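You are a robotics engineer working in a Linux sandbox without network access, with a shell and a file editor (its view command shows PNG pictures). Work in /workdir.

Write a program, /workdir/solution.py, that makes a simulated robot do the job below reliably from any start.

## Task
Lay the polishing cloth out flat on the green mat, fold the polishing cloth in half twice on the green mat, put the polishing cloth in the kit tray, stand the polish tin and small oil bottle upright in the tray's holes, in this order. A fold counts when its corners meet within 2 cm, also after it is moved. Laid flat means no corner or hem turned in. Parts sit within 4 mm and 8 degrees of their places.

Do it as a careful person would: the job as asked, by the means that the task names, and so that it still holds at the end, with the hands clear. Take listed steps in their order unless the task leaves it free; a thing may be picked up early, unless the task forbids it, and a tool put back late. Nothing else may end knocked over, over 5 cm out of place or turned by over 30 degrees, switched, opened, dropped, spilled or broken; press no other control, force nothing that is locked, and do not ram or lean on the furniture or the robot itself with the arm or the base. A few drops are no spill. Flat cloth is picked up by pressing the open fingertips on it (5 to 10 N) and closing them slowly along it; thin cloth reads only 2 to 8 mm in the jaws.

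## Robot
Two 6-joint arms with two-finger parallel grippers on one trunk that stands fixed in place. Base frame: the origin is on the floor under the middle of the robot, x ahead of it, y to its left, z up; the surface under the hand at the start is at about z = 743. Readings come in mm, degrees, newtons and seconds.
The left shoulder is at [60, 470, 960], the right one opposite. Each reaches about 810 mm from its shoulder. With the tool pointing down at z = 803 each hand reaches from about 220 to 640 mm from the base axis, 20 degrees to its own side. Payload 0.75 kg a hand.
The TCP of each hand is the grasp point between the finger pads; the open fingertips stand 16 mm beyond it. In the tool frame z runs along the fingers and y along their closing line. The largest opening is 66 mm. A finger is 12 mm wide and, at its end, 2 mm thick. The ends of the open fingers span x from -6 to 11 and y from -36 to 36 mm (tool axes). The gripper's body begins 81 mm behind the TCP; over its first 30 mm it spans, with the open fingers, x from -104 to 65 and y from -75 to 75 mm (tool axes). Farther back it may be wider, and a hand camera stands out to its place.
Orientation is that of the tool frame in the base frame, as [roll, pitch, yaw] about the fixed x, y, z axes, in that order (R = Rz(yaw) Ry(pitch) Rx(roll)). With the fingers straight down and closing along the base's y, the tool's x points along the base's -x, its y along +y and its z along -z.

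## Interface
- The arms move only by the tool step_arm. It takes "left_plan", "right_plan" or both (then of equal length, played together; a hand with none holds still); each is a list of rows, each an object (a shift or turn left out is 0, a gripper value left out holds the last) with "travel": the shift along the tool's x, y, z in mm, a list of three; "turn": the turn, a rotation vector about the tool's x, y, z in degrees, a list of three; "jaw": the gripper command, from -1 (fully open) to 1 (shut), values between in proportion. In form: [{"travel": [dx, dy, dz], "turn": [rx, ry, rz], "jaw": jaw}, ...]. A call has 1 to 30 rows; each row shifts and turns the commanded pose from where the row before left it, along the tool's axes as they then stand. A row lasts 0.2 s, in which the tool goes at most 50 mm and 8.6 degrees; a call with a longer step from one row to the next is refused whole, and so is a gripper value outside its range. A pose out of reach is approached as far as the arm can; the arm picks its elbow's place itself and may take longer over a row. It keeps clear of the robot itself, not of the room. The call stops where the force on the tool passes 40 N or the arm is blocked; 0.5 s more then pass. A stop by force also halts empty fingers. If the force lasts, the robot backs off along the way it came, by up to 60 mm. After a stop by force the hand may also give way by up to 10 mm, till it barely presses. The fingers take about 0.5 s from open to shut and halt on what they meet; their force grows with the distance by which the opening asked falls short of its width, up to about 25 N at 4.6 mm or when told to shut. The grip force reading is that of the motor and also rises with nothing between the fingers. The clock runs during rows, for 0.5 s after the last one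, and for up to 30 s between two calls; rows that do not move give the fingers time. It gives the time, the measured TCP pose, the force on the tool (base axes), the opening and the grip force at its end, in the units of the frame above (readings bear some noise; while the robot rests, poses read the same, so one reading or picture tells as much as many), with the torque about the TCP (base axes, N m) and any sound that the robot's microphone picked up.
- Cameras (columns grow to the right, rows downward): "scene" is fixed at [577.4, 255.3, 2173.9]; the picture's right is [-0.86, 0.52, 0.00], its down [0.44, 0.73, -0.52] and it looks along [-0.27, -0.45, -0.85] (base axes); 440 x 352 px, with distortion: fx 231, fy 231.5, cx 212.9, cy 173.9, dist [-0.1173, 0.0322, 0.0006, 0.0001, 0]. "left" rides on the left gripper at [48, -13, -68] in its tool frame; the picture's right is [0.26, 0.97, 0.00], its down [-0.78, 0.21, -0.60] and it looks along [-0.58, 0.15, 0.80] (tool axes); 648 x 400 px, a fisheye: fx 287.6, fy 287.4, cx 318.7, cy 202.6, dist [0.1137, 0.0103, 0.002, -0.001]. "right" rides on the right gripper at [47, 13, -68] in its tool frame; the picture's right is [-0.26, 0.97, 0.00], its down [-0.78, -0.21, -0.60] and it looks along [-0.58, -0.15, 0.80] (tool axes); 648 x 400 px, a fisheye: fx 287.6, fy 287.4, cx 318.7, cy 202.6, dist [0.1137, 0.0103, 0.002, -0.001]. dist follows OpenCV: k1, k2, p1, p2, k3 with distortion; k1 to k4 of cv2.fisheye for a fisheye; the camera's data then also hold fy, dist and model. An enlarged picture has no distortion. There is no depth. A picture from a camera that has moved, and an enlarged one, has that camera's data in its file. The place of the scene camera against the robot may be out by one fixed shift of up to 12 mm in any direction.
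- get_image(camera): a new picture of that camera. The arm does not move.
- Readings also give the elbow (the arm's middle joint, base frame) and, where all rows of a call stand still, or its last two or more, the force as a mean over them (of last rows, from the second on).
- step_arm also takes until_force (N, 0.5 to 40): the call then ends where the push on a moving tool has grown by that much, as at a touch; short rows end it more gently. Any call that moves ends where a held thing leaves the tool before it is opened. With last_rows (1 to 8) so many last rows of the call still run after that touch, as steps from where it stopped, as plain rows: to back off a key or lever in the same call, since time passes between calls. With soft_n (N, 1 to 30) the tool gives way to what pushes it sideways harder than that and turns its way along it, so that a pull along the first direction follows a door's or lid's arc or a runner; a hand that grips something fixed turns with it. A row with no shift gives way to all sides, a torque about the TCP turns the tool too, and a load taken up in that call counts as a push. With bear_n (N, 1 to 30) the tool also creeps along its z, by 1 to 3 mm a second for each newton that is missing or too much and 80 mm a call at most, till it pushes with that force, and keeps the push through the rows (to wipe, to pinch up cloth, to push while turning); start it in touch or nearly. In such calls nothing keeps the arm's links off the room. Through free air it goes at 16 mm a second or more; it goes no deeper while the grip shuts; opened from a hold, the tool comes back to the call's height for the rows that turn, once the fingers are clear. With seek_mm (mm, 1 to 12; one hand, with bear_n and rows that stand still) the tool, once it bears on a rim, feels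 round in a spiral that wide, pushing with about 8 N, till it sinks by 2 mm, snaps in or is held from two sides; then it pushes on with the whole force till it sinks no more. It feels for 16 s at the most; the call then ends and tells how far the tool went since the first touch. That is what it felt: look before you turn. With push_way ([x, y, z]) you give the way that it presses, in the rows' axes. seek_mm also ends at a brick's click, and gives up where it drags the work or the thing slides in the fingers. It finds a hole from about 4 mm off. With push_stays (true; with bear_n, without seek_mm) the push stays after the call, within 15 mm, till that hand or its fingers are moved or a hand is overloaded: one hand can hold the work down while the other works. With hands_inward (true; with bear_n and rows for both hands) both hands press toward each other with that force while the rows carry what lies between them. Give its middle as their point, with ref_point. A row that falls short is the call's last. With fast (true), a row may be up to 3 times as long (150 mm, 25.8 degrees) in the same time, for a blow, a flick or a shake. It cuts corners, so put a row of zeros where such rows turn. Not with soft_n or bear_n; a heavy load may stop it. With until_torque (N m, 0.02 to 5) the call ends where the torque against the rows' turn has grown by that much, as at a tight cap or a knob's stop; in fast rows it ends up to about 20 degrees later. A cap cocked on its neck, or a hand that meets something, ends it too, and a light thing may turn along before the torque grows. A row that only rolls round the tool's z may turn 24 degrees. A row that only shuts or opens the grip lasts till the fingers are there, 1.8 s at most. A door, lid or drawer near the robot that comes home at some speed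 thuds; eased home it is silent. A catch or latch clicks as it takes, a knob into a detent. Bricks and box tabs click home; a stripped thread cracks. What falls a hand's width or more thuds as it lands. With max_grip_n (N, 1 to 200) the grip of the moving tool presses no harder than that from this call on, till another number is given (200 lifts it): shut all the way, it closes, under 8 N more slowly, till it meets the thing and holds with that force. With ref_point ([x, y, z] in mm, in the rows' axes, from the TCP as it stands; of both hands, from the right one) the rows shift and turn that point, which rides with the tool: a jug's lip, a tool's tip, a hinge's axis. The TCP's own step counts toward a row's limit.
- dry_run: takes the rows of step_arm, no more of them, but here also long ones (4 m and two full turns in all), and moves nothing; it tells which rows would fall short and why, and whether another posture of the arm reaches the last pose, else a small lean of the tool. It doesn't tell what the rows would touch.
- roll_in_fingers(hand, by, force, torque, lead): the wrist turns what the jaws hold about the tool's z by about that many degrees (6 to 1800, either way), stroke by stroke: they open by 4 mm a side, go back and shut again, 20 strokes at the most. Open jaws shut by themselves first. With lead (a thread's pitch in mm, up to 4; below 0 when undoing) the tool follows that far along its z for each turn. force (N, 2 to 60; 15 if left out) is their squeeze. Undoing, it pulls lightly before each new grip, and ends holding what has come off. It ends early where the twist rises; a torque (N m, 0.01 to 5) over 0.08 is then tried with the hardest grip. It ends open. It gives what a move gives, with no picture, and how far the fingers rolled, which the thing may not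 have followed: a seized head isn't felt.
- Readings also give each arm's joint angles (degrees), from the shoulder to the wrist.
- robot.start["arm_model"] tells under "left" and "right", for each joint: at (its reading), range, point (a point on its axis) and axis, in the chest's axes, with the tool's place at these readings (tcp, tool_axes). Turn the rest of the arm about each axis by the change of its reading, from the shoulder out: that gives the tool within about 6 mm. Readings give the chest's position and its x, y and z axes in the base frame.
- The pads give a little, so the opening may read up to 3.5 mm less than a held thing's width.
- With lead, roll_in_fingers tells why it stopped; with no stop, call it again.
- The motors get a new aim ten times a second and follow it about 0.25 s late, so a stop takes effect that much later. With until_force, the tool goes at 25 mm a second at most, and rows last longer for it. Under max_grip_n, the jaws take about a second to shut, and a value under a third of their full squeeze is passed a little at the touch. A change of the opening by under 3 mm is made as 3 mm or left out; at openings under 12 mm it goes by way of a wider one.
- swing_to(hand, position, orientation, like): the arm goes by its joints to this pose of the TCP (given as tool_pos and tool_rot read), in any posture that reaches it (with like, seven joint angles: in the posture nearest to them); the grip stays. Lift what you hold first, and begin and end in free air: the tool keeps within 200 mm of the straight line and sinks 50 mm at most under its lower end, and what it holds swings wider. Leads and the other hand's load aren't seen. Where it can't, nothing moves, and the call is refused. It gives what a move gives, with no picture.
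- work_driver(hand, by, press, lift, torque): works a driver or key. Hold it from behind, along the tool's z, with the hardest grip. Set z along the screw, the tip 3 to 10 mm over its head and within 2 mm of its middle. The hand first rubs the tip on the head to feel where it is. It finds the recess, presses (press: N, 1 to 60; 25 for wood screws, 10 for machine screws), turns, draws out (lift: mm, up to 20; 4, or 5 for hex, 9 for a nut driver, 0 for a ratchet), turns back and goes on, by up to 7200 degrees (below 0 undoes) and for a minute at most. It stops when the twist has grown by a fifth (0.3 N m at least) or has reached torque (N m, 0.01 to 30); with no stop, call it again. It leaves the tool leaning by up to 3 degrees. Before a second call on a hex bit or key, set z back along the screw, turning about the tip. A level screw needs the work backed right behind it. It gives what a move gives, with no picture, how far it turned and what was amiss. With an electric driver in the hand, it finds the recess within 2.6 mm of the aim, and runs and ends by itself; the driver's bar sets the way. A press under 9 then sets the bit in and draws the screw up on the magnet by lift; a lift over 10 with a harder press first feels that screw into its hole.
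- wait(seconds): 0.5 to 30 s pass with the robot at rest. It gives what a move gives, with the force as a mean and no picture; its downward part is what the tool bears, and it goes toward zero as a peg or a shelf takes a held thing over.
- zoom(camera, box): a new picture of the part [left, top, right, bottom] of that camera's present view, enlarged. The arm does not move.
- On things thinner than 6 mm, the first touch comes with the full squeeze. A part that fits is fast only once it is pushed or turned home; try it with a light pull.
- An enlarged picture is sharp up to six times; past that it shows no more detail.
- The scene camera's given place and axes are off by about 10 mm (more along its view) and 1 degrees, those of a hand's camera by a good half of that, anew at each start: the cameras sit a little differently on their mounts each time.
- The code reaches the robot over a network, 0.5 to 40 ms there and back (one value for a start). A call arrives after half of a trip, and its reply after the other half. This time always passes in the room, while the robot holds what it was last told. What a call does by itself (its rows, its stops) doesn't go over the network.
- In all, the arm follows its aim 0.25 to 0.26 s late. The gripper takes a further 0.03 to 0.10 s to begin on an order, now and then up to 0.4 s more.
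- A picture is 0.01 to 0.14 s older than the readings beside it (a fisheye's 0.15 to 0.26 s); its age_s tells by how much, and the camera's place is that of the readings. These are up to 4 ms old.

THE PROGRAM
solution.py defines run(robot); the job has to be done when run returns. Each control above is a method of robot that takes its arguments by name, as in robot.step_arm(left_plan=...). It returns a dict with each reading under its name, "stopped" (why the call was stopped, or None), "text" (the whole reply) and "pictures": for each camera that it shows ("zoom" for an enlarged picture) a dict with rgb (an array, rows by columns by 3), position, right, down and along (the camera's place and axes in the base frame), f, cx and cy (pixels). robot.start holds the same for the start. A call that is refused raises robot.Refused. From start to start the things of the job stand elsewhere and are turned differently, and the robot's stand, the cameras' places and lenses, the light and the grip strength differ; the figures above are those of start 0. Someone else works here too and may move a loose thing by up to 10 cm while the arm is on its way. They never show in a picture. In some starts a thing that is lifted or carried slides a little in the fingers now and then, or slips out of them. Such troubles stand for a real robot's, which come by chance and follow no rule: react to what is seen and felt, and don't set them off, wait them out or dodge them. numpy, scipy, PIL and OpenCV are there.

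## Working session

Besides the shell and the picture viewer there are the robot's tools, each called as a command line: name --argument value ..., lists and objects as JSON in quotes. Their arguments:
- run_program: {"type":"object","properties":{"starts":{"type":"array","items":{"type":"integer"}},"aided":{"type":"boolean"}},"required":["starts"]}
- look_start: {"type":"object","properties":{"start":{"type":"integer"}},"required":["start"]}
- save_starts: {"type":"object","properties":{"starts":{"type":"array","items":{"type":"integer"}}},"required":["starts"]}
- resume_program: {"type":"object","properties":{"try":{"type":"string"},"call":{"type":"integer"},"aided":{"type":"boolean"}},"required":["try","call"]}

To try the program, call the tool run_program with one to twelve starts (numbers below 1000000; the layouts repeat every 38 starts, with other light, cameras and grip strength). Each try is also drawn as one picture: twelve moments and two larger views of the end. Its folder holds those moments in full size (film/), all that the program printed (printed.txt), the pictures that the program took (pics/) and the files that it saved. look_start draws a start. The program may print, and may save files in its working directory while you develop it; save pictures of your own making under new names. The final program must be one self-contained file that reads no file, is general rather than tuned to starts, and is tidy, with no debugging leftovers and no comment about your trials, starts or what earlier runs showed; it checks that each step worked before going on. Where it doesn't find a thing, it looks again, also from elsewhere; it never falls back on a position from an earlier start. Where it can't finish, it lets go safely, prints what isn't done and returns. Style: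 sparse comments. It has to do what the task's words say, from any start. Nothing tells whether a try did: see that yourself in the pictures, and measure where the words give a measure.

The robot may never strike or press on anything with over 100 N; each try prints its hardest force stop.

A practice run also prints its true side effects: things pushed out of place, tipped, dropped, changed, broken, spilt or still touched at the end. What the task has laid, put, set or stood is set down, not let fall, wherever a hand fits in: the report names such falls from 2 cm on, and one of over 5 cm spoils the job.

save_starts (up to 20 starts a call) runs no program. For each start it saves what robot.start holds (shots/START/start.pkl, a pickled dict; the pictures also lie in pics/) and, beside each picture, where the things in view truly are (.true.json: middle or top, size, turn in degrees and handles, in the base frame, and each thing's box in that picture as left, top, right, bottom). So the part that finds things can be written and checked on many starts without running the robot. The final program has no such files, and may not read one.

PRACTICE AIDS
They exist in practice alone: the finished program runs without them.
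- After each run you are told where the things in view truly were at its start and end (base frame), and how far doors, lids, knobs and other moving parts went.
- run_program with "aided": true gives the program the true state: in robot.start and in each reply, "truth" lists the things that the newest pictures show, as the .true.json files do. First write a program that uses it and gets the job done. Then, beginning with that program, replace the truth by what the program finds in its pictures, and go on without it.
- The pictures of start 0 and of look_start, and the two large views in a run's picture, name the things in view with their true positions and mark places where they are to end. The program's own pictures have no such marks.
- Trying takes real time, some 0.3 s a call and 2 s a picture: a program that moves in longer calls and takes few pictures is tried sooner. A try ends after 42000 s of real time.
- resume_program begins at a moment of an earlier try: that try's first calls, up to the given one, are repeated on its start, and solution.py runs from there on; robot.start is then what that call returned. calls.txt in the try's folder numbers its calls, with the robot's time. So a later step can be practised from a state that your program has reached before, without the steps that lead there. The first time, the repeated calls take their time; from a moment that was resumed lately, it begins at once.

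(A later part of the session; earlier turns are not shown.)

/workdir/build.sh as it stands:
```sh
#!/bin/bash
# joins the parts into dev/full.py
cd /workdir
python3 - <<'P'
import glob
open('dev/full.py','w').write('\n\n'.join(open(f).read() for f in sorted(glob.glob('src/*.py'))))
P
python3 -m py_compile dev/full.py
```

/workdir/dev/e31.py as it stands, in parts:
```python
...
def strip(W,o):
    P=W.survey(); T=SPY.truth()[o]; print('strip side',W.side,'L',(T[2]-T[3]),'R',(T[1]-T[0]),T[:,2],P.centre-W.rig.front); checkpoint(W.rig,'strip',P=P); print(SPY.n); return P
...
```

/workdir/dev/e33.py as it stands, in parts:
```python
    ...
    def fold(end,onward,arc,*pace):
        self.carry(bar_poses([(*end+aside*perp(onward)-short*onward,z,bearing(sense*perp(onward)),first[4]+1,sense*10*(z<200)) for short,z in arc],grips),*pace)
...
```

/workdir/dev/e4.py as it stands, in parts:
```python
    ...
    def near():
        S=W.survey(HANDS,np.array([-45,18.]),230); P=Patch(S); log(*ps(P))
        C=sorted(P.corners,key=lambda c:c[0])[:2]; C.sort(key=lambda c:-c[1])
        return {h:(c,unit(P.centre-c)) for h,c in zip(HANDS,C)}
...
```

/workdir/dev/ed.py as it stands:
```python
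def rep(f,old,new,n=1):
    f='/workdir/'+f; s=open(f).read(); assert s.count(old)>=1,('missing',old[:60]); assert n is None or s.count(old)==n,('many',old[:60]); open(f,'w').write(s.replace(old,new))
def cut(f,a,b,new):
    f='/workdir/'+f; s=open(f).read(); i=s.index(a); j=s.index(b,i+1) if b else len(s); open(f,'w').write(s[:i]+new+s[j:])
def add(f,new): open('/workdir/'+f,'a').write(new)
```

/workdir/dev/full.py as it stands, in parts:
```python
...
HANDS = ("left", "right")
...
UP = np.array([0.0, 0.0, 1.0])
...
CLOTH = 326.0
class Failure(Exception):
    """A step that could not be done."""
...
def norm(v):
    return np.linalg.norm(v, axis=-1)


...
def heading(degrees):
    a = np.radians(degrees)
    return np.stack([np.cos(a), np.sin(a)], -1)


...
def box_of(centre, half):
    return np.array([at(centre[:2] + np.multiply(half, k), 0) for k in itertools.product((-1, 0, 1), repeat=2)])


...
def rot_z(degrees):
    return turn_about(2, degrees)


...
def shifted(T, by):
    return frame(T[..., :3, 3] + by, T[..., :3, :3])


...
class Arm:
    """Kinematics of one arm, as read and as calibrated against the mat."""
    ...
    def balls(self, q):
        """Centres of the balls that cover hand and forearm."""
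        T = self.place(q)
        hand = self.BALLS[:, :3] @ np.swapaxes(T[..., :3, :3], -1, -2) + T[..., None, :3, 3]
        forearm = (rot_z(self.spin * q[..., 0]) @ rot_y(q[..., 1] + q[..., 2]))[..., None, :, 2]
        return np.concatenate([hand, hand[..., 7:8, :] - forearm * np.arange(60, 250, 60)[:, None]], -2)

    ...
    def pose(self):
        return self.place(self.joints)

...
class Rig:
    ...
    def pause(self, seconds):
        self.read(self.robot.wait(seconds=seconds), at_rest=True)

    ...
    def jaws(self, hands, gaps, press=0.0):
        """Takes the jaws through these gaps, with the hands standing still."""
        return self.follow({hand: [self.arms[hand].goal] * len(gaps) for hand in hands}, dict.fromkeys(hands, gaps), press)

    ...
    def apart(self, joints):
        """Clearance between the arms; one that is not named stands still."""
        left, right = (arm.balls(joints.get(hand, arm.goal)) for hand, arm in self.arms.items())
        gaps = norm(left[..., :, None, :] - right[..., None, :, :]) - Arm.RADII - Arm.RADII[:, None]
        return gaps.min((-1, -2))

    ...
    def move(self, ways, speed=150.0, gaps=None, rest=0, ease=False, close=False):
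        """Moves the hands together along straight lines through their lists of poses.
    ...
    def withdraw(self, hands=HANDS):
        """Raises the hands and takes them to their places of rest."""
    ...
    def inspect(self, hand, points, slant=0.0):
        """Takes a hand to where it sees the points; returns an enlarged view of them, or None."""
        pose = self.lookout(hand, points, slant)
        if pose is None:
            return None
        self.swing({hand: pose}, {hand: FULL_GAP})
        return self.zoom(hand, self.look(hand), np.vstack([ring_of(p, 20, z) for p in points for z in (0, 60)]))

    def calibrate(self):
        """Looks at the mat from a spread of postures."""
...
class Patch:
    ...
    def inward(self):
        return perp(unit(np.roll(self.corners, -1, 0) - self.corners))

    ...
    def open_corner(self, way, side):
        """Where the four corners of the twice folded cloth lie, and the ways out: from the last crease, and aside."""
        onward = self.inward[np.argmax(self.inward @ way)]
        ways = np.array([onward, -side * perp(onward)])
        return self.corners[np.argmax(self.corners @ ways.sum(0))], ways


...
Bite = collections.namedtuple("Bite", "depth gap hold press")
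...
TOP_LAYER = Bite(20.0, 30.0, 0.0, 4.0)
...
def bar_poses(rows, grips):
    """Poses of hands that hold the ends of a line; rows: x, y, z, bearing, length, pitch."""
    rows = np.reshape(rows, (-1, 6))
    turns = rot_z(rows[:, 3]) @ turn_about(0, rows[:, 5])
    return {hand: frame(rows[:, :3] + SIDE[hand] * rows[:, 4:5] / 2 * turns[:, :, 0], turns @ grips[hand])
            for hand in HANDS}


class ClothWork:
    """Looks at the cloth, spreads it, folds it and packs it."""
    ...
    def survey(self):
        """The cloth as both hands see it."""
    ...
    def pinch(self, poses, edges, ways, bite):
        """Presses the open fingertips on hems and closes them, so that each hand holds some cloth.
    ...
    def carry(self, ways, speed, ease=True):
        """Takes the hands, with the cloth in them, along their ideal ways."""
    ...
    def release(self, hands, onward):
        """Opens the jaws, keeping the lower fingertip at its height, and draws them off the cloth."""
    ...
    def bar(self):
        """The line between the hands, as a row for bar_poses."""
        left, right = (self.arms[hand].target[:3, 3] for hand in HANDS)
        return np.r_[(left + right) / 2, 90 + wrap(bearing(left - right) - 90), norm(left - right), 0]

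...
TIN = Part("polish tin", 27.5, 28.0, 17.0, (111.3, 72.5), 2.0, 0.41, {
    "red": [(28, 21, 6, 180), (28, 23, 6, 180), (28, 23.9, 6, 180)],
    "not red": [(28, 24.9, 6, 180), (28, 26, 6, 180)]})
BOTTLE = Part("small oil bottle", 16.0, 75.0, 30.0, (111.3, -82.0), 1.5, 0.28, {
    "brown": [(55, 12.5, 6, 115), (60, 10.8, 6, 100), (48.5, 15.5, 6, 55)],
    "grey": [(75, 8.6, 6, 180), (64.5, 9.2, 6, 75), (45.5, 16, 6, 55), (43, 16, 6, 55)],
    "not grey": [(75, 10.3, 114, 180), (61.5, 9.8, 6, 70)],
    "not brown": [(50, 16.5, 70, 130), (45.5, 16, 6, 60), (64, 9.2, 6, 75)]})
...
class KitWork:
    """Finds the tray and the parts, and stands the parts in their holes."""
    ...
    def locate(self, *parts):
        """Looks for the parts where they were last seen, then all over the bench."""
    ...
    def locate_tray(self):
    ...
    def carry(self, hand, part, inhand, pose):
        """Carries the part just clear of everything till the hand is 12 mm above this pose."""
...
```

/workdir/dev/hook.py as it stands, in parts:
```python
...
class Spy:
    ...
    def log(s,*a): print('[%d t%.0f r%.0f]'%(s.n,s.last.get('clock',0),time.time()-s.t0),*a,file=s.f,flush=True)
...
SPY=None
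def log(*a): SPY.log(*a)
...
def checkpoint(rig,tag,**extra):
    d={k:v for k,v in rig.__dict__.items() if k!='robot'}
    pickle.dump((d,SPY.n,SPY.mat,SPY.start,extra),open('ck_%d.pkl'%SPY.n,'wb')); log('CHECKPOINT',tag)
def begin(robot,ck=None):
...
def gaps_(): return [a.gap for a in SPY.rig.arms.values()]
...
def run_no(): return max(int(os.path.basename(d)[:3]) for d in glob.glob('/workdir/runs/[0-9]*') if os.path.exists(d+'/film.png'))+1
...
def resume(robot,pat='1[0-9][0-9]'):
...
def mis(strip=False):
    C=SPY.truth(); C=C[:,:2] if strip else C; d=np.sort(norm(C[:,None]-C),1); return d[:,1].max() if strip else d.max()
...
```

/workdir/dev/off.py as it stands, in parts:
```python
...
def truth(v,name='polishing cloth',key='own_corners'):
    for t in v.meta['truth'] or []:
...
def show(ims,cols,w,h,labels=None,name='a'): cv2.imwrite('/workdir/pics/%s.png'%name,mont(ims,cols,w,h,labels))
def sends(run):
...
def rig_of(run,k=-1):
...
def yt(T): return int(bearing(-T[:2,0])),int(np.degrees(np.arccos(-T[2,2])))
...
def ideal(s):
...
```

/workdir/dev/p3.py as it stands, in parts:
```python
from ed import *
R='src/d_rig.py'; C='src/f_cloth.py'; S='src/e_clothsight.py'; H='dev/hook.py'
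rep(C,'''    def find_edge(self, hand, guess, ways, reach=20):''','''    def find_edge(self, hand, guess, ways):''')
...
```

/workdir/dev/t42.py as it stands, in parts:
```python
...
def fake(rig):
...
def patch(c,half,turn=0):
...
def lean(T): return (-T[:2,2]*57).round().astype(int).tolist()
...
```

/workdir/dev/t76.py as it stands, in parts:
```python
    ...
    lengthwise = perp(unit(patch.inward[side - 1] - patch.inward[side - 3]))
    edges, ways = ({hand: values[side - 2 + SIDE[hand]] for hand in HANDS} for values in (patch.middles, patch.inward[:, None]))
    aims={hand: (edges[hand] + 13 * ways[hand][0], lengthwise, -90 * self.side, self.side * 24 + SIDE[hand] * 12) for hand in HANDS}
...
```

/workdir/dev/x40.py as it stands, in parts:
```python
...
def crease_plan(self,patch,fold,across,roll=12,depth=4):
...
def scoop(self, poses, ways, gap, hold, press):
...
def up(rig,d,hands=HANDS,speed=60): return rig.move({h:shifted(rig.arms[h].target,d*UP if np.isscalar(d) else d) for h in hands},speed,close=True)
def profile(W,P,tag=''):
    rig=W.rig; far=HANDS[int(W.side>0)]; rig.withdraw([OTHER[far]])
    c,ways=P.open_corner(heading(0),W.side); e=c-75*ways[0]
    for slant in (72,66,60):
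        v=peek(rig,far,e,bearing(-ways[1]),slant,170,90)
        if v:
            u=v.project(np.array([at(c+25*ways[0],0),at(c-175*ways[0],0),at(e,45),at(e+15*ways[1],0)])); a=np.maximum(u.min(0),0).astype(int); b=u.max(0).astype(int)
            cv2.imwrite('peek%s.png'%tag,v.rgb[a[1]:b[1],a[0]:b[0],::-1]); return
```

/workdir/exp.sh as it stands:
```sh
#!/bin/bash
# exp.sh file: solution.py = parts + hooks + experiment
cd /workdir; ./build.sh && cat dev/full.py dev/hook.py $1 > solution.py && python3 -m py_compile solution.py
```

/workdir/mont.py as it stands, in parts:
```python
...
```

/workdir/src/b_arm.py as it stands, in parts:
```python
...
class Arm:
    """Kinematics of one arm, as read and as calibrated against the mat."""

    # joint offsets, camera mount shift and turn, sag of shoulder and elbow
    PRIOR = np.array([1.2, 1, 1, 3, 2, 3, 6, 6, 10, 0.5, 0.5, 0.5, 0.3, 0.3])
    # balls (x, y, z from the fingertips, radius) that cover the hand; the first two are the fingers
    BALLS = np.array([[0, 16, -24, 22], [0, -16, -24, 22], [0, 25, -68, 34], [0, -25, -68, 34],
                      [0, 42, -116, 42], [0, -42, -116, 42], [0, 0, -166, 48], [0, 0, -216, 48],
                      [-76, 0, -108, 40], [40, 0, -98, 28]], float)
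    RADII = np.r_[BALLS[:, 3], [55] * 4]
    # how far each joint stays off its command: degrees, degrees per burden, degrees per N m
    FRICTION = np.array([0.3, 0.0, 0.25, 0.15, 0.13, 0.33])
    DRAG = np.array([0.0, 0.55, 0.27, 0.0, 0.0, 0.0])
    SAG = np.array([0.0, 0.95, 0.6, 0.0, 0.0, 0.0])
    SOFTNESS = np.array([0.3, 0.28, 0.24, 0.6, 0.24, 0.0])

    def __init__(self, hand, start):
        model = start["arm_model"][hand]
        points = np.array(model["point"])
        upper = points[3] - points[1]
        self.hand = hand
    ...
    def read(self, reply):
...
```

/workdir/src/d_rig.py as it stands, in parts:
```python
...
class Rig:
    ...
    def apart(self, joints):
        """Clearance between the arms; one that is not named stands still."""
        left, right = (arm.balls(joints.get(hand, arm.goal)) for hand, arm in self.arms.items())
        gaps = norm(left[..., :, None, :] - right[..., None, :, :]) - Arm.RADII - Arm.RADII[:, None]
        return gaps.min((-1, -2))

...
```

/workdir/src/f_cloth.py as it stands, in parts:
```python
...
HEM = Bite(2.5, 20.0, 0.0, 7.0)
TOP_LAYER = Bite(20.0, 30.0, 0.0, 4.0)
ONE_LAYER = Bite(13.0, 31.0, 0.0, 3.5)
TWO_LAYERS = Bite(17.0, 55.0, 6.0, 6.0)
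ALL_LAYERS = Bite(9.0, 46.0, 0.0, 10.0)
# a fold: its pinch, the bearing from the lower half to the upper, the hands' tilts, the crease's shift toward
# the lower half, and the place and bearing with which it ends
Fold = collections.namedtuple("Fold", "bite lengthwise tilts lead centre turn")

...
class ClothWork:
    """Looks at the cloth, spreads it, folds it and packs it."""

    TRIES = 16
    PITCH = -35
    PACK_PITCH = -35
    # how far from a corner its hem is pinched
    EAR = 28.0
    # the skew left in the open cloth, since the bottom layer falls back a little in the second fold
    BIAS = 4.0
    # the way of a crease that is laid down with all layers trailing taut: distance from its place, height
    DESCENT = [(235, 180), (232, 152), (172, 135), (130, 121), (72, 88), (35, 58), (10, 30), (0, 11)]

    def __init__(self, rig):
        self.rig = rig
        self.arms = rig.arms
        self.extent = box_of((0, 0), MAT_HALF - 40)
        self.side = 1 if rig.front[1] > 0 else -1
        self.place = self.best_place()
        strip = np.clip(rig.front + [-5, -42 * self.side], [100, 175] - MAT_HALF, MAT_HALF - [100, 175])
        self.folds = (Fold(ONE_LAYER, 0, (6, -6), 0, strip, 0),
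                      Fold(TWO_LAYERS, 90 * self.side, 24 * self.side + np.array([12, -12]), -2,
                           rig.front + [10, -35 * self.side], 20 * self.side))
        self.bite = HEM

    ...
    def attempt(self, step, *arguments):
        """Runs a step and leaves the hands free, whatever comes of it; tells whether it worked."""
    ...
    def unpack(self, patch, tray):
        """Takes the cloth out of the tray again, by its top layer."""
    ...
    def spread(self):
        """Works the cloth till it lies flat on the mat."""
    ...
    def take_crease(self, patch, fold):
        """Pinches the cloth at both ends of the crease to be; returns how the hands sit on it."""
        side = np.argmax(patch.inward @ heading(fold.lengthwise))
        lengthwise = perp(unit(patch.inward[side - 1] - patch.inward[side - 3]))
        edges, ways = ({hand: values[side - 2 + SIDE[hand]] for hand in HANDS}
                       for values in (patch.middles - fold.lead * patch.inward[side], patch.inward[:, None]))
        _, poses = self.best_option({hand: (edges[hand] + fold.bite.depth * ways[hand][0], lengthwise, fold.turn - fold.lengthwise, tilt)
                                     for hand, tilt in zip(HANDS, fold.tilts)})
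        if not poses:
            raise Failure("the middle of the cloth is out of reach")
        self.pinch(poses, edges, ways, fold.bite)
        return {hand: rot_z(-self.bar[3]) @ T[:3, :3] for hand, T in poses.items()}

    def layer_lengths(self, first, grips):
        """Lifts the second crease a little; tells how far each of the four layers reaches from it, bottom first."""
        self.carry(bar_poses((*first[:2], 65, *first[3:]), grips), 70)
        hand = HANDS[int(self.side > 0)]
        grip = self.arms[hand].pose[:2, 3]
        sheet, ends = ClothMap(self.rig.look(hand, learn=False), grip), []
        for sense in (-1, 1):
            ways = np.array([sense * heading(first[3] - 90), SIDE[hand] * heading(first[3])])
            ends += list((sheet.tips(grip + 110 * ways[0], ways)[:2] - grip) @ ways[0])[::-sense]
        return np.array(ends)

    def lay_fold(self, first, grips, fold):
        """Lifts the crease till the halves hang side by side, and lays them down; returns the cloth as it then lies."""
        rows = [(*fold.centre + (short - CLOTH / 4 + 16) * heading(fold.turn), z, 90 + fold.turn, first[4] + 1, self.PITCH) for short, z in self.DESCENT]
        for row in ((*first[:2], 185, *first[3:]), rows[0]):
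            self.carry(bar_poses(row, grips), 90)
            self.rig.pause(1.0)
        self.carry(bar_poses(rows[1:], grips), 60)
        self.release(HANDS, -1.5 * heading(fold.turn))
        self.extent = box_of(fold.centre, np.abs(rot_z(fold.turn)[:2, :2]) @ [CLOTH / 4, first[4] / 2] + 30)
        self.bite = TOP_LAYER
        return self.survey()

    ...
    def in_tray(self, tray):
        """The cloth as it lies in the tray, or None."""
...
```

```bash
cd /workdir; cat >> dev/x40.py <<'E'
def fm(v): return ' '.join('%3d'%round(x) for x in v)
def strip_layers(W):
    import re,ast
    ck=SPY.ck
    while 1:
        run,n=ck.split('/'); n=int(n[3:-4]); F=last=None
        for l in open('/workdir/runs/%s/log.txt'%run):
            m=re.match(r'\[(\d+) t\d+ r\d+\] (\w+) ?(.*)',l)
            if not m or int(m[1])>n: continue
            T=re.search(r'\[\[.*\]\]',m[3])
            if m[2]=='patch' and T: last=np.array(ast.literal_eval(T[0]),float)
            if m[2]=='CHECKPOINT' and m[3].strip()=='flat': F=last
        return flat_layers(W,F)
def flat_layers(W,F):
    far=np.argsort(F[:,0])[2:]; near=np.argsort(F[:,0])[:2]; A,B=far[np.argsort(-F[far,1])],near[np.argsort(-F[near,1])]; i=int(W.side>0); return [A[i],B[i],B[1-i],A[1-i]]
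def rec(W,L,tag,turn):
    rig=W.rig; SPY.get_image(camera='scene'); D=SPY.truth()[L]; M=norm(D[:,None]-D).max(); z=D[:,2].copy(); D=D-rig.arms[HANDS[int(W.side>0)]].pose[:3,3]; a=D[:,:2]@heading(turn); b=-W.side*(D[:,:2]@heading(turn+90))
    if tag in('end','strip','tray'): a-=a.mean(); b-=b.mean()
    else: z=-D[:,2]
    s='%-5s %s | %s | %s M%.0f %s'%(tag,fm(a),fm(b),fm(z),M,gaps_() if tag=='hang' else ''); print(s); log('REC',s)
def hang_lay(W,L,g,f,hang,pitch=-35):
    rig=W.rig; first=W.bar; k=hang/150
    rows = [(*f.centre + (short*(235-(150-hang))/235 + CLOTH / 4 - hang+3) * heading(f.turn), 11+(z-11)*k, 90 + f.turn, first[4] + 1, pitch) for short, z in W.DESCENT]
    W.carry(bar_poses([(*first[:2], hang+30, *first[3:])],g),90); W.carry(bar_poses(rows[0],g),90); rig.pause(1.01); rec(W,L,'hang',f.turn)
    W.carry(bar_poses(rows[1:], g), 60); W.release(HANDS, -1.5 * heading(f.turn))
    W.extent = box_of(f.centre, np.abs(rot_z(f.turn)[:2, :2]) @ [CLOTH / 4, first[4] / 2] + 30); W.bite=TOP_LAYER
    P=W.survey(); rec(W,L,'end',f.turn); return P
E
cat dev/x40.py > dev/e44.py; cat >> dev/e44.py <<'E'
PLAN={127:dict(m='a',d=14,lift=28,G=26,h=5.2),128:dict(m='b',d=14,G=56,h=5.2)}
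def trial(W,P,L,V):
    rig=W.rig; far=HANDS[int(W.side>0)]; print(V)
    f=W.folds[1]._replace(bite=Bite(5,30,V.get('h0',0),3.5),lead=0)
    plan=crease_plan(W,P,f,[],8,V['d']); LIFT[0]=V.get('lift',7)
    W.pinch(*plan); low={h:shifted(a.target,-LIFT[0]*UP) for h,a in rig.arms.items()}; LIFT[0]=20; G=V['G']
    rig.jaws(HANDS,[14,G,G])
    if V['m']=='a':
        rig.move({h:shifted(T,5*UP) for h,T in low.items()},50,close=True); rig.jaws(HANDS,[18,12.5,V['h'],V['h'],V['h']])
    else: rig.move(low,30,close=True); W.scoop(low,plan[2],G,V['h'],3.5)
    g={hand: rot_z(-W.bar[3]) @ T[:3, :3] for hand, T in plan[0].items()}
    P=hang_lay(W,L,g,f,V.get('hang',125)); checkpoint(rig,'packet',P=P); profile(W,P,'%d'%SPY.n); return P
@guarded
def run(robot):
    global SNAP
    SNAP=False
    rig=resume(robot); W=ClothWork(rig); trial(W,SPY.extra['P'],strip_layers(W),PLAN[run_no()])
E
cat > dev/t134.py <<'E'
from off import *
F=[f for p in sys.argv[1:] for f in sorted(glob.glob('/workdir/runs/%s*/peek*.png'%p))]
show([cv2.imread(f)[::-1,::-1] for f in F],min(3,len(F)),520,200,[f.split('/')[-2]+' '+f.split('peek')[-1][:-4] for f in F])
E
./exp.sh dev/e44.py
```

```text
(no output)
```

resume_program --try "118_start42" --call 203 --aided true

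```text
start 42: the program ran to its end; ended at 387 s after 39 calls; force stops 0; side effects: none; picture: runs/127_start42/film.png
truly, at the start (base frame, mm): polishing cloth middle [576.0, -12.0, 758.0], its own corners [[541.0, 92.0, 748.0], [565.0, -12.0, 744.0], [678.0, -125.0, 745.0], [504.0, 33.0, 744.0]], 26% lying open; green mat top [493.0, -19.0, 743.0], turned -90.0 degrees; kit tray top [414.0, -404.0, 745.0], turned -90.0 degrees; polish tin middle [419.0, 273.0, 754.0], turned 114.0 degrees; small oil bottle middle [293.0, 301.0, 777.0], turned 128.0 degrees; kit tray middle [453.0, -404.0, 755.0], turned -90.0 degrees
truly, at the end (base frame, mm): polishing cloth middle [452.0, -26.0, 747.0], its own corners [[551.0, -78.0, 753.0], [543.0, -79.0, 745.0], [551.0, -77.0, 744.0], [550.0, -74.0, 751.0]], 26% lying open; green mat top [493.0, -19.0, 743.0], turned -90.0 degrees; kit tray top [414.0, -404.0, 745.0], turned -90.0 degrees; polish tin middle [419.0, 273.0, 754.0], turned 114.0 degrees; small oil bottle middle [293.0, 301.0, 777.0], turned 128.0 degrees; kit tray middle [453.0, -404.0, 755.0], turned -90.0 degrees; teak offcut middle [868.0, -379.0, 751.0], turned -102.0 degrees; four-slot shelf middle [483.0, 680.0, 746.0], turned -90.0 degrees
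{'m': 'a', 'd': 14, 'lift': 28, 'G': 26, 'h': 5.2}
hang  -18   2  11  20 |  12  13  10  19 | 130 142 138 133 M38 [4.6, 5.3]
end    -6   2   2   2 |   0   1  -2   2 |   2   1   8  10 M11
```

resume_program --try "118_start42" --call 203 --aided true

```text
start 42: the program ran to its end; ended at 402 s after 47 calls; force stops 0; side effects: none; picture: runs/128_start42/film.png
truly, at the start (base frame, mm): polishing cloth middle [576.0, -12.0, 758.0], its own corners [[541.0, 92.0, 748.0], [565.0, -12.0, 744.0], [678.0, -125.0, 745.0], [504.0, 33.0, 744.0]], 26% lying open; green mat top [493.0, -19.0, 743.0], turned -90.0 degrees; kit tray top [414.0, -404.0, 745.0], turned -90.0 degrees; polish tin middle [419.0, 273.0, 754.0], turned 114.0 degrees; small oil bottle middle [293.0, 301.0, 777.0], turned 128.0 degrees; kit tray middle [453.0, -404.0, 755.0], turned -90.0 degrees
truly, at the end (base frame, mm): polishing cloth middle [449.0, -31.0, 748.0], its own corners [[539.0, -87.0, 755.0], [531.0, -105.0, 745.0], [559.0, -76.0, 744.0], [546.0, -73.0, 753.0]], 28% lying open; green mat top [493.0, -19.0, 743.0], turned -90.0 degrees; kit tray top [414.0, -404.0, 745.0], turned -90.0 degrees; polish tin middle [419.0, 273.0, 754.0], turned 114.0 degrees; small oil bottle middle [293.0, 301.0, 777.0], turned 128.0 degrees; kit tray middle [453.0, -404.0, 755.0], turned -90.0 degrees; teak offcut middle [868.0, -379.0, 751.0], turned -102.0 degrees; four-slot shelf middle [483.0, 680.0, 746.0], turned -90.0 degrees
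{'m': 'b', 'd': 14, 'G': 56, 'h': 5.2}
hang   -8  -3   2   7 |  25  15   7  20 | 118 152 136 122 M36 [7.1, 5.3]
end   -19  17   6  -5 |  14  -3 -11   0 |   2   1  10  12 M40
```

```bash
cd /workdir/dev; python3 t134.py 127 128
```

```text
(no output)
```

View /workdir/pics/a.png

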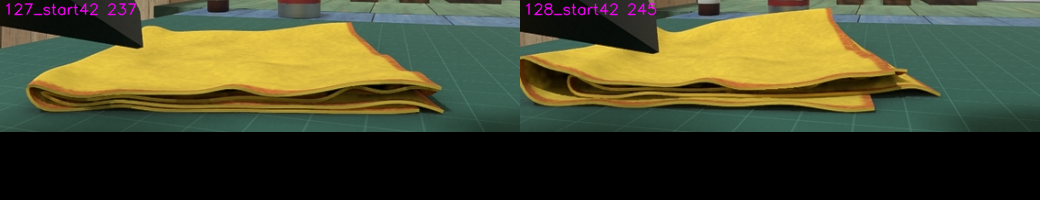

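```bash
cd /workdir/dev; grep -h "STOP\|FAIL\|INFEAS" ../runs/117_start41/log.txt | cut -c1-170 | head -14; echo; grep -c . ../runs/117_start41/log.txt; grep "STOP short\|STOP ref\|INFEAS" ../runs/117_*/log.txt | grep -v start41 | cut -c8-200 | head; cat > t135.py <<'E'
from off import *
S=sends('117_start41'); rig=rig_of('117_start41')
for i,s in enumerate(S):
    if s['stop'] and 'left the' not in s['stop'] and s['n']<420: print(s['n'],s['h'],s['by'][-5:-1],s['q'].round(),s['P'][:3,3].round(),yt(s['P']),'goal',s['rows'][-1].round(), rig.apart({t['h']:t['q'] for t in S if t['n']==s['n']}).round())
E
python3 t135.py
```

```text
[174 t287 r778] STOP short  can: row 24 (row 24: the arm would meet the other arm; short by 13.0 mm and 1.0 degrees)
[177 t289 r780] STOP short  can: row 1 (row 1: the arm would meet the other arm; short by 14.0 mm and 1.0 degrees)
[259 t431 r1129] STOP step_arm stopped in row 10 (left hand): the held thing left the tool;
[361 t605 r1490] STOP short  can: row 22 (row 22: the arm would meet the other arm; short by 23.0 mm and 2.0 degrees)
[364 t607 r1492] STOP short  can: row 1 (row 1: the arm would meet the other arm; short by 18.0 mm and 2.0 degrees)
[365 t608 r1492] STOP refused swing_to it found no way there; nothing moved
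[472 t798 r1886] STOP short  can: row 22 (row 22: the arm would meet the other arm; short by 25.0 mm and 3.0 degrees)
[475 t800 r1887] STOP step_arm stopped in row 2 (left hand): the arm was blocked (arm near 
[475 t800 r1887] STOP short  can: row 1 (row 1: the arm would meet the other arm; short by 13.0 mm and 1.0 degrees)
[579 t976 r2220] STOP short  can: row 23 (row 23: the arm would meet the other arm; short by 25.0 mm and 3.0 degrees)
[582 t978 r2221] STOP short  can: row 1 (row 1: the arm would meet the other arm; short by 26.0 mm and 3.0 degrees)
[626 t1050 r2352] STOP step_arm stopped in row 10 (right hand): the held thing left the tool
[718 t1213 r2707] STOP step_arm stopped in row 8 (left hand): the held thing left the tool; 
[1012 t1703 r3870] STOP step_arm stopped in row 10 (left hand): the held thing left the tool;

361
/117_start56/log.txt:[130 t194 r593] STOP short  can: row 4 (row 4: the arm would meet the other arm; short by 14.0 mm and 0.0 degrees)
/117_start63/log.txt:[588 t959 r2365] STOP short  can: row 25 (row 25: the arm would meet the other arm; short by 11.0 mm and 1.0 degrees)
/117_start63/log.txt:[588 t959 r2365] STOP refused swing_to it found no way there; nothing moved
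/117_start63/log.txt:[590 t961 r2366] STOP short  can: row 1 (row 1: the arm would meet the other arm; short by 10.0 mm and 2.0 degrees)
/117_start63/log.txt:[591 t962 r2367] STOP refused swing_to it found no way there; nothing moved
176 left ['take_crease', 'g', 'pinch', 'swing'] [ 48.  52.  53. -16.  65.  52.] [ 64. -59.  68.] (1, 12) goal [ 48.  51.  53. -17.  65.  51.] 26.0
176 right ['take_crease', 'g', 'pinch', 'swing'] [ 71.  43.  65. -30.  66.  86.] [-107.  -98.  117.] (-3, 29) goal [ 72.  54.  53. -38.  63.  86.] 26.0
179 left ['g', 'pinch', 'swing', 'swing'] [ 48.  52.  53. -16.  65.  51.] [ 63. -59.  66.] (1, 11) goal [ 49.  50.  54. -17.  65.  51.] 23.0
179 right ['g', 'pinch', 'swing', 'swing'] [ 71.  44.  64. -31.  65.  86.] [-102.  -93.  110.] (-2, 30) goal [ 71.  54.  53. -38.  63.  86.] 23.0
363 left ['take_crease', 'g', 'pinch', 'swing'] [ 49.  52.  53. -16.  66.  52.] [ 54. -65.  71.] (1, 11) goal [ 49.  51.  53. -17.  65.  52.] 23.0
363 right ['take_crease', 'g', 'pinch', 'swing'] [ 72.  41.  66. -29.  66.  87.] [-114. -100.  126.] (-5, 28) goal [ 72.  54.  53. -38.  63.  87.] 23.0
365 left ['g', 'pinch', 'swing', 'swing'] [ 49.  52.  54. -16.  65.  52.] [ 53. -63.  66.] (0, 11) goal [ 49.  50.  54. -17.  65.  52.] 16.0
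365 right ['g', 'pinch', 'swing', 'swing'] [ 72.  43.  64. -30.  65.  87.] [-108.  -92.  120.] (-4, 29) goal [ 71.  54.  53. -38.  63.  87.] 16.0
```

```bash
cd /workdir/dev; cat > t136.py <<'E'
from off import *
import re
ok=[]
for f in sorted(glob.glob('/workdir/runs/1[012]*/log.txt')):
    run=f.split('/')[-2]
    if int(run[:3])<109 or not os.path.exists(f[:-7]+'send.pkl'): continue
    try: rig=rig_of(run if run[:3]!='124' else '118_start42')
    except Exception:
        if run[:3]!='124': continue
    bad=[int(re.match(r'\[(\d+)',l)[1]) for l in open(f) if 'would meet the other' in l]
    S=sends(run); N={}
    for s in S: N.setdefault(s['n'],{})[s['h']]=s
    last={}
    for n,d in N.items():
        last.update(d)
        if len(last)<2: continue
        b=any(0<=n-x<=2 for x in bad) and 'reach' in list(d.values())[0]['stop']
        l,r=(rig.arms[h].balls(last[h]['q']) for h in HANDS); g=norm(l[:,None]-r)-Arm.RADII-Arm.RADII[:,None]; ij=tuple(sorted(int(x) for x in np.unravel_index(g.argmin(),g.shape)))
        if b: print(run,n,round(g.min()),ij,'goal',round(float(rig.apart({h:last[h]['rows'][-1] for h in HANDS}))),yt(last['left']['P']),yt(last['right']['P']),(last['left']['P']-last['right']['P'])[:3,3].round())
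        elif g.min()<45: ok.append((ij,g.min()))
for ij in sorted({a for a,b in ok}): v=[b for a,b in ok if a==ij]; print(ij,len(v),np.percentile(v,[0,5,25,50]).round())
E
python3 t136.py
```

```text
109_start7 586 3 (6, 8) goal -8 (-8, 1) (11, 22) [-217.   37.    6.]
109_start7 589 1 (6, 8) goal 5 (-8, 1) (11, 22) [-218.   37.   13.]
109_start7 600 3 (6, 8) goal -9 (-8, 1) (10, 23) [-219.   37.   15.]
109_start7 611 4 (6, 8) goal -8 (-8, 1) (10, 23) [-217.   38.    7.]
109_start7 614 1 (6, 8) goal 6 (-8, 1) (11, 22) [-213.   43.   14.]
114_start3 765 12 (6, 8) goal 1 (-69, 24) (109, 17) [ -3. 194.  -5.]
114_start3 768 12 (6, 8) goal 7 (-69, 24) (109, 17) [ -3. 194.  -4.]
114_start3 769 7 (7, 8) goal 8 (-69, 23) (109, 17) [ -2. 193. -25.]
114_start3 771 10 (6, 8) goal -2 (-69, 23) (109, 17) [  3. 189. -10.]
114_start3 773 10 (6, 8) goal 2 (-69, 23) (109, 17) [  4. 188.  -8.]
114_start3 774 10 (6, 8) goal -1 (-69, 23) (109, 17) [  4. 188.  -7.]
114_start3 778 10 (6, 8) goal -3 (-69, 23) (109, 17) [  5. 187.  -8.]
114_start3 781 10 (6, 8) goal 8 (-68, 22) (109, 17) [  0. 185.  -1.]
114_start3 784 10 (6, 8) goal -13 (-68, 23) (110, 18) [  0. 186.  -1.]
114_start3 785 9 (6, 8) goal -8 (-68, 22) (110, 18) [ -0. 185.  -1.]
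114_start3 786 9 (6, 8) goal -26 (-68, 22) (110, 18) [ -0. 185.  -1.]
114_start32 749 16 (8, 10) goal 8 (1, 35) (1, 12) [-140.   -3.   -3.]
116_start21 451 -32 (4, 8) goal -44 (-42, 18) (79, 11) [-58.  73.  18.]
116_start7 335 -34 (8, 9) goal -48 (-81, 7) (-1, 13) [-91.  67. -39.]
117_start41 176 26 (8, 10) goal 18 (1, 12) (-3, 29) [171.  39. -49.]
117_start41 179 23 (8, 10) goal 13 (1, 11) (-2, 30) [165.  34. -44.]
117_start41 363 23 (8, 10) goal 16 (1, 11) (-5, 28) [169.  35. -54.]
117_start41 365 16 (8, 10) goal 13 (0, 11) (-4, 29) [161.  29. -54.]
117_start41 474 22 (8, 10) goal 20 (1, 11) (-4, 28) [167.  41. -61.]
117_start41 581 20 (8, 10) goal 13 (0, 11) (-5, 28) [169.  32. -62.]
117_start41 584 17 (8, 10) goal 7 (0, 12) (-5, 28) [166.  28. -60.]
117_start56 131 -2 (8, 10) goal -21 (-13, 35) (3, 12) [-134.  -30.   22.]
117_start63 589 4 (8, 10) goal 7 (0, 11) (-3, 32) [145.   9. -29.]
117_start63 591 0 (8, 10) goal 17 (0, 11) (-3, 33) [141.   3. -28.]
123_start70 171 2 (8, 10) goal -13 (0, 36) (0, 17) [-156.   -5.   21.]
124_start42 227 18 (8, 10) goal -5 (0, 36) (0, 18) [-169.    2.    1.]
(0, 8) 3 [38. 39. 39. 40.]
(1, 8) 3 [34. 35. 37. 40.]
(2, 4) 1 [17. 17. 17. 17.]
(2, 8) 4 [36. 36. 40. 43.]
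(3, 4) 1 [-5. -5. -5. -5.]
(3, 5) 1 [-8. -8. -8. -8.]
(3, 8) 11 [6. 6. 7. 9.]
(4, 4) 63 [-0.  1. 11. 21.]
(4, 5) 40 [-10.  -8.   1.   7.]
(4, 8) 252 [-8.  1. 10. 16.]
(4, 9) 7 [-0.  1.  4.  4.]
(5, 5) 43 [-34.  -7.  -1.   2.]
(5, 8) 186 [-10.  -5.   6.  12.]
(6, 8) 767 [ 0.  5.  9. 12.]
(6, 9) 14 [14. 15. 20. 22.]
(6, 10) 8 [ 7.  8. 13. 15.]
(7, 8) 243 [-7.  1. 17. 37.]
(7, 10) 12 [10. 15. 20. 21.]
(7, 11) 6 [14. 15. 19. 29.]
(8, 8) 4024 [-37.  -6.  16.  28.]
(8, 9) 657 [-9.  0. 10. 23.]
(8, 10) 319 [-0.  8. 13. 16.]
```

```bash
cd /workdir/dev; python3 - <<'E'
from ed import *
rep('src/d_rig.py','''        gaps = norm(left[..., :, None, :] - right[..., None, :, :]) - Arm.RADII - Arm.RADII[:, None]
        return gaps.min((-1, -2))''','''        radii = Arm.RADII + Arm.BERTHS
        return (norm(left[..., :, None, :] - right[..., None, :, :]) - radii - radii[:, None]).min((-1, -2))''')
rep('src/b_arm.py','''    RADII = np.r_[BALLS[:, 3], [55] * 4]
''','''    RADII = np.r_[BALLS[:, 3], [55] * 4]
    # the robot keeps the other arm this much farther off the wrist
    BERTHS = np.array([0, 0, 0, 0, 0, 0, 3, 3, 0, 0, 16, 0, 0, 0])
''')
E
../build.sh; cat t104.py | cut -c1-240; sed -n 110,185p ../src/b_arm.py | grep -n -A14 "def balls"
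```

```text
from t42 import *
seen=set()
for s in range(38):
    rig=ideal(s)
    if not rig or tuple(rig.mat) in seen: continue
    seen.add(tuple(rig.mat)); W=ClothWork(fake(rig)); o=[]
    _p,_r=W.pinch,W.release
    W.pinch=lambda P,*a,**k:(o.append(('P',[yt(T)[1:] for h,T in P.items()])),_p(P,*a,**k))[1]
    W.release=lambda H,*a:(o.append(('R',[lean(rig.arms[h].target) for h in H])),_r(H,*a))
    try:
        W.find_edge=lambda h,g,w:g; rig.look=rig.pause=lambda *a,**k:None
        W.fold(patch(W.place,[163,163]),W.folds[0]); rig.withdraw()
        W.fold(patch(W.folds[0].centre,[81,163]),W.folds[1]); rig.withdraw()
    except Failure as e: o.append(e)
    L=np.array(rig.log); print(s,rig.mat[:2].astype(int),(W.place+rig.mat[:2]).astype(int),(W.folds[0].centre+rig.mat[:2]).astype(int),str(o).translate(str.maketrans('','',"(),'")),'ap%.0f j2 %.1f'%(L[:,0].min(),L[:,1].max()))
8:    def balls(self, q):
9-        """Centres of the balls that cover hand and forearm."""
10-        T = self.place(q)
11-        hand = self.BALLS[:, :3] @ np.swapaxes(T[..., :3, :3], -1, -2) + T[..., None, :3, 3]
12-        forearm = (rot_z(self.spin * q[..., 0]) @ rot_y(q[..., 1] + q[..., 2]))[..., None, :, 2]
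13-        return np.concatenate([hand, hand[..., 7:8, :] - forearm * np.arange(60, 250, 60)[:, None]], -2)
14-
15-    @property
16-    def home(self):
17-        p = at(self.root + [290, -SIDE[self.hand] * 90], 250)
18-        return hand_pose(p, self.outward(p))
19-
20-    @property
21-    def eye(self):
22-        return self.mount @ frame(self.errors[6:9], rot_vec(self.errors[9:12]))
```

```bash
cd /workdir/dev; cat t42.py | head -30 | cut -c1-220; python3 - <<'E'
from ed import *
f='src/f_cloth.py'
rep(f,'''TWO_LAYERS = Bite(17.0, 55.0, 6.0, 6.0)
''','')
rep(f,'ONE_LAYER = Bite(13.0, 31.0, 0.0, 3.5)','CREASE = Bite(13.0, 29.0, 0.0, 3.5)')
rep(f,'''# a fold: its pinch, the bearing from the lower half to the upper, the hands' tilts, the crease's shift toward
# the lower half, and the place and bearing with which it ends
Fold = collections.namedtuple("Fold", "bite lengthwise tilts lead centre turn")''','''# a fold: the bearing from the lower half to the upper, the hands' tilts, how far the cloth hangs below them,
# and the place and bearing with which it ends
Fold = collections.namedtuple("Fold", "lengthwise tilts hang centre turn")''')
rep(f,'''Fold(ONE_LAYER, 0, (6, -6), 0, strip, 0)''','Fold(0, (6, -6), 150, strip, 0)')
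rep(f,'''Fold(TWO_LAYERS, 90 * self.side, 24 * self.side + np.array([12, -12]), -2,''','Fold(90 * self.side, 24 * self.side + np.array([12, -12]), 135,')
rep(f,'''(patch.middles - fold.lead * patch.inward[side], patch.inward[:, None])''','(patch.middles, patch.inward[:, None])')
rep(f,'fold.bite.depth','CREASE.depth'); rep(f,'ways, fold.bite)','ways, CREASE)')
cut(f,'    def layer_lengths','    def lay_fold','''    def deepen(self):
        """Draws the pinched crease up into a fin and takes that lower down, so that the inner layer is held too."""
        poses = {hand: arm.target for hand, arm in self.arms.items()}
        self.rig.move({hand: shifted(T, self.FIN * UP) for hand, T in poses.items()}, 60, close=True)
        self.rig.jaws(HANDS, [14, 26, 26])
        self.rig.move({hand: shifted(T, -15 * UP) for hand, T in poses.items()}, 50, close=True)
        self.rig.jaws(HANDS, [18, 12.5, *[self.HOLD] * 3])

''')
rep(f,'    PITCH = -35\n','    PITCH = -35\n    FIN = 8\n    HOLD = 5.2\n')
cut(f,'    def lay_fold','        self.carry(bar_poses(rows[1:]','''    def lay_fold(self, grips, fold):
        """Lifts the crease till the halves hang side by side, and lays them down; returns the cloth as it then lies."""
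        first = self.bar
        rows = [(*fold.centre + (CLOTH / 4 + 3 + (short - 1) * fold.hang) * heading(fold.turn), 11 + rise * (fold.hang - 11),
                 90 + fold.turn, first[4] + 1, self.PITCH) for short, rise in self.DESCENT]
        for row in ((*first[:2], fold.hang + 35, *first[3:]), rows[0]):
            self.carry(bar_poses(row, grips), 90)
            self.rig.pause(1.0)
''')
cut(f,'    # the way of a crease that is laid','\n    def __init__','''    # the way of a crease that is laid down with all layers trailing taut: distance to go and height, in hangs
    DESCENT = [(1.57, 1.22), (1.55, 1.02), (1.15, 0.89), (0.87, 0.79), (0.48, 0.55), (0.23, 0.34), (0.07, 0.14), (0, 0)]
''')
E
../build.sh; cat > t104.py <<'E'
from t42 import *
seen=set()
for s in range(38):
    rig=ideal(s)
    if not rig or tuple(rig.mat) in seen: continue
    seen.add(tuple(rig.mat)); W=ClothWork(fake(rig)); o=[]
    _p,_r=W.pinch,W.release
    W.pinch=lambda P,*a,**k:(o.append(('P',[yt(T)[1:] for h,T in P.items()])),_p(P,*a,**k))[1]
    W.release=lambda H,*a:(o.append(('R',[lean(rig.arms[h].target) for h in H])),_r(H,*a)); W.survey=lambda:None
    try:
        W.find_edge=lambda h,g,w:g; rig.look=rig.pause=lambda *a,**k:None
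        W.lay_fold(W.take_crease(patch(W.place,[163,163]),W.folds[0]),W.folds[0]); rig.withdraw()
        g=W.take_crease(patch(W.folds[0].centre,[81,163]),W.folds[1]); W.deepen(); W.lay_fold(g,W.folds[1]); rig.withdraw()
    except Failure as e: o.append(e)
    L=np.array(rig.log); print(s,rig.mat[:2].astype(int),(W.folds[0].centre+rig.mat[:2]).astype(int),str(o).translate(str.maketrans('','',"(),'")),'ap%.0f j2 %.1f'%(L[:,0].min(),L[:,1].max()))
E
python3 t104.py
```

```text
# kinematic dry test of the folds on all layouts
from off import *
def fake(rig):
    rig.log=[]
    def send(joints,gaps=None,**k):
        J={h:np.array(r) for h,r in joints.items()}
        rig.log.append((rig.apart(J).min(),max((q[:,1]-rig.arms[h].high[1]-2).max() for h,q in J.items())))
        for h,r in joints.items():
            a=rig.arms[h]; a.command=r[-1]; a.joints=a.goal.copy()
            if gaps and h in gaps: a.gap=max(2,np.ravel(gaps[h])[-1])
        return ""
    rig.send=send; return rig
def patch(c,half,turn=0):
    P=Patch.__new__(Patch); P.corners=c+np.array([[-1,-1],[1,-1],[1,1],[-1,1]])*half@rot_z(turn)[:2,:2].T; P.centre=np.array(c); P.sides=norm(np.roll(P.corners,-1,0)-P.corners); P.middles=(P.corners+np.roll(P.corners,-1,
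def lean(T): return (-T[:2,2]*57).round().astype(int).tolist()
if __name__=='__main__':
  seen=set()
  for s in range(38):
    rig=ideal(s)
    if not rig or tuple(rig.mat) in seen: continue
    seen.add(tuple(rig.mat)); W=ClothWork(fake(rig)); o=[]
    _p,_r=W.pinch,W.release
    W.pinch=lambda P,*a,**k:(o.append(('P',[(int(norm(T[:2,3]-rig.arms[h].root)),*yt(T)) for h,T in P.items()])),_p(P,*a,**k))[1]
    W.release=lambda H,*a:(o.append(('R',[lean(rig.arms[h].target) for h in H])),_r(H,*a))
    try:
        W.find_edge=lambda h,g,w:g; W.lifts_stack=lambda *a:True; rig.look=lambda *a,**k:None; full.ClothMap=lambda *a:None; full.fit_end=lambda S,m,o,w:(m,o)
        o.append(W.fold(patch(W.place,[163,163]),0)); rig.withdraw()
        o.append(W.fold(patch(W.extent.mean(0)[:2],[81,163]),1,['right'])); rig.withdraw()
        o.append(W.pack(patch(W.extent.mean(0)[:2],[81,81]),frame([-40,-385,0])))
    except Failure as e: o.append(e)
0 [493 -19] [425 -42] [P [6 6] R [[-33 6] [-33 -6]] P [42 11] R [[-33 20] [-20 -11]]] ap3 j2 -7.4
1 [393  81] [425  42] [P [6 6] R [[-33 6] [-33 -6]] P [11 42] R [[-20 11] [-33 -20]]] ap3 j2 -7.4
2 [443  31] [425  42] [P [6 6] R [[-33 6] [-33 -6]] P [11 42] R [[-20 11] [-33 -20]]] ap3 j2 -7.4
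3 [443 131] [425  68] [P [6 6] R [[-33 1] [-33 -6]] P [11 42] R [[-20 11] [-33 -20]]] ap6 j2 -7.5
7 [393 -69] [425 -42] [P [6 6] R [[-33 6] [-33 -6]] P [42 11] R [[-33 20] [-20 -11]]] ap3 j2 -7.4
10 [393 -19] [425 -42] [P [6 6] R [[-33 6] [-33 -6]] P [42 11] R [[-33 20] [-20 -11]]] ap3 j2 -7.4
11 [393  31] [425  42] [P [6 6] R [[-33 6] [-33 -6]] P [11 42] R [[-20 11] [-33 -20]]] ap3 j2 -7.4
18 [543 -69] [425 -42] [P [6 6] R [[-33 6] [-33 -6]] P [42 11] R [[-33 20] [-20 -11]]] ap3 j2 -7.4
20 [443  81] [425  42] [P [6 6] R [[-33 6] [-33 -6]] P [11 42] R [[-20 11] [-33 -20]]] ap3 j2 -7.4
21 [443 -69] [425 -42] [P [6 6] R [[-33 6] [-33 -6]] P [42 11] R [[-33 20] [-20 -11]]] ap3 j2 -7.4
25 [493  81] [425  42] [P [6 6] R [[-33 6] [-33 -6]] P [11 42] R [[-20 11] [-33 -20]]] ap3 j2 -7.4
26 [393 131] [425  68] [P [6 6] R [[-33 1] [-33 -6]] P [11 42] R [[-20 11] [-33 -20]]] ap6 j2 -7.5
28 [443 -19] [425 -42] [P [6 6] R [[-33 6] [-33 -6]] P [42 11] R [[-33 20] [-20 -11]]] ap3 j2 -7.4
```

```bash
cd /workdir/dev; python3 - <<'E'
from ed import *
rep('src/b_arm.py','0, 0, 16, 0, 0, 0]','0, 0, 11, 0, 0, 0]')
rep('src/f_cloth.py','Bite(13.0, 29.0','Bite(13.0, 30.0')
s=open('x40.py').read()
open('x41.py','w').write(s[s.index('def profile'):s.index('def hang_lay')])
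E
cat x41.py > e45.py; cat >> e45.py <<'E'
def cycle_(W,K,P,rng):
    rig=W.rig; V=rng.integers(0,2,2); log('variant','A'+''.join(c[v] for c,v in zip(('fF','hH'),V)))
    f=W.folds[0]; P=W.lay_fold(W.take_crease(P,f),f); checkpoint(rig,'strip',P=P)
    if mis(True)>15: return
    f=W.folds[1]._replace(hang=[135,125][V[0]]); W.FIN=[8,18][V[0]]; W.HOLD=[4.5,5.2][V[1]]
    g=W.take_crease(P,f); W.deepen(); P=W.lay_fold(g,f)
    checkpoint(rig,'packet',P=P,tray=K.tray); M=mis(); profile(W,P,'%d'%SPY.n)
    if M>24: return
    K.locate_tray(); W.attempt(W.pack,P,K.tray)
    P=W.in_tray(K.tray); c,ways=P.open_corner(heading(90),W.side); rig.inspect('right',box_of(c,[30,30]),42); checkpoint(rig,'packed',P=P,tray=K.tray)
    if SPY.n<LAST: W.bite=HEM; W.unpack(P,K.tray)
LAST=400
_sv=ClothWork.survey
def sv(s):
    if SPY.n>LAST+170 and traceback.extract_stack()[-2].name=='spread': raise Failure('enough')
    return _sv(s)
ClothWork.survey=sv
@guarded
def run(robot):
    global SNAP
    SNAP=False
    rig=begin(robot); rig.calibrate(); K=KitWork(rig); K.locate(TIN,BOTTLE); K.locate_tray(); W=ClothWork(rig); W.TRIES=10
    rng=np.random.default_rng(int(robot.start['left_tool_pos'][0]*10))
    while SPY.n<LAST+25:
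      try:
        P=W.spread(); checkpoint(rig,'flat',P=P); W.attempt(cycle_,W,K,P,rng)
      except Failure as e: log('FAILURE',e); break
    rig.withdraw()
E
cd ..; ./exp.sh dev/e45.py; cd dev; python3 t104.py | sed -n '1p;4p'
```

```text
0 [493 -19] [425 -42] [P [6 6] R [[-33 6] [-33 -6]] P [36 11] R [[-35 19] [-20 -11]]] ap1 j2 -7.4
3 [443 131] [425  68] [P [6 6] R [[-33 1] [-33 -6]] P [11 36] R [[-20 11] [-35 -19]]] ap4 j2 -7.9
```

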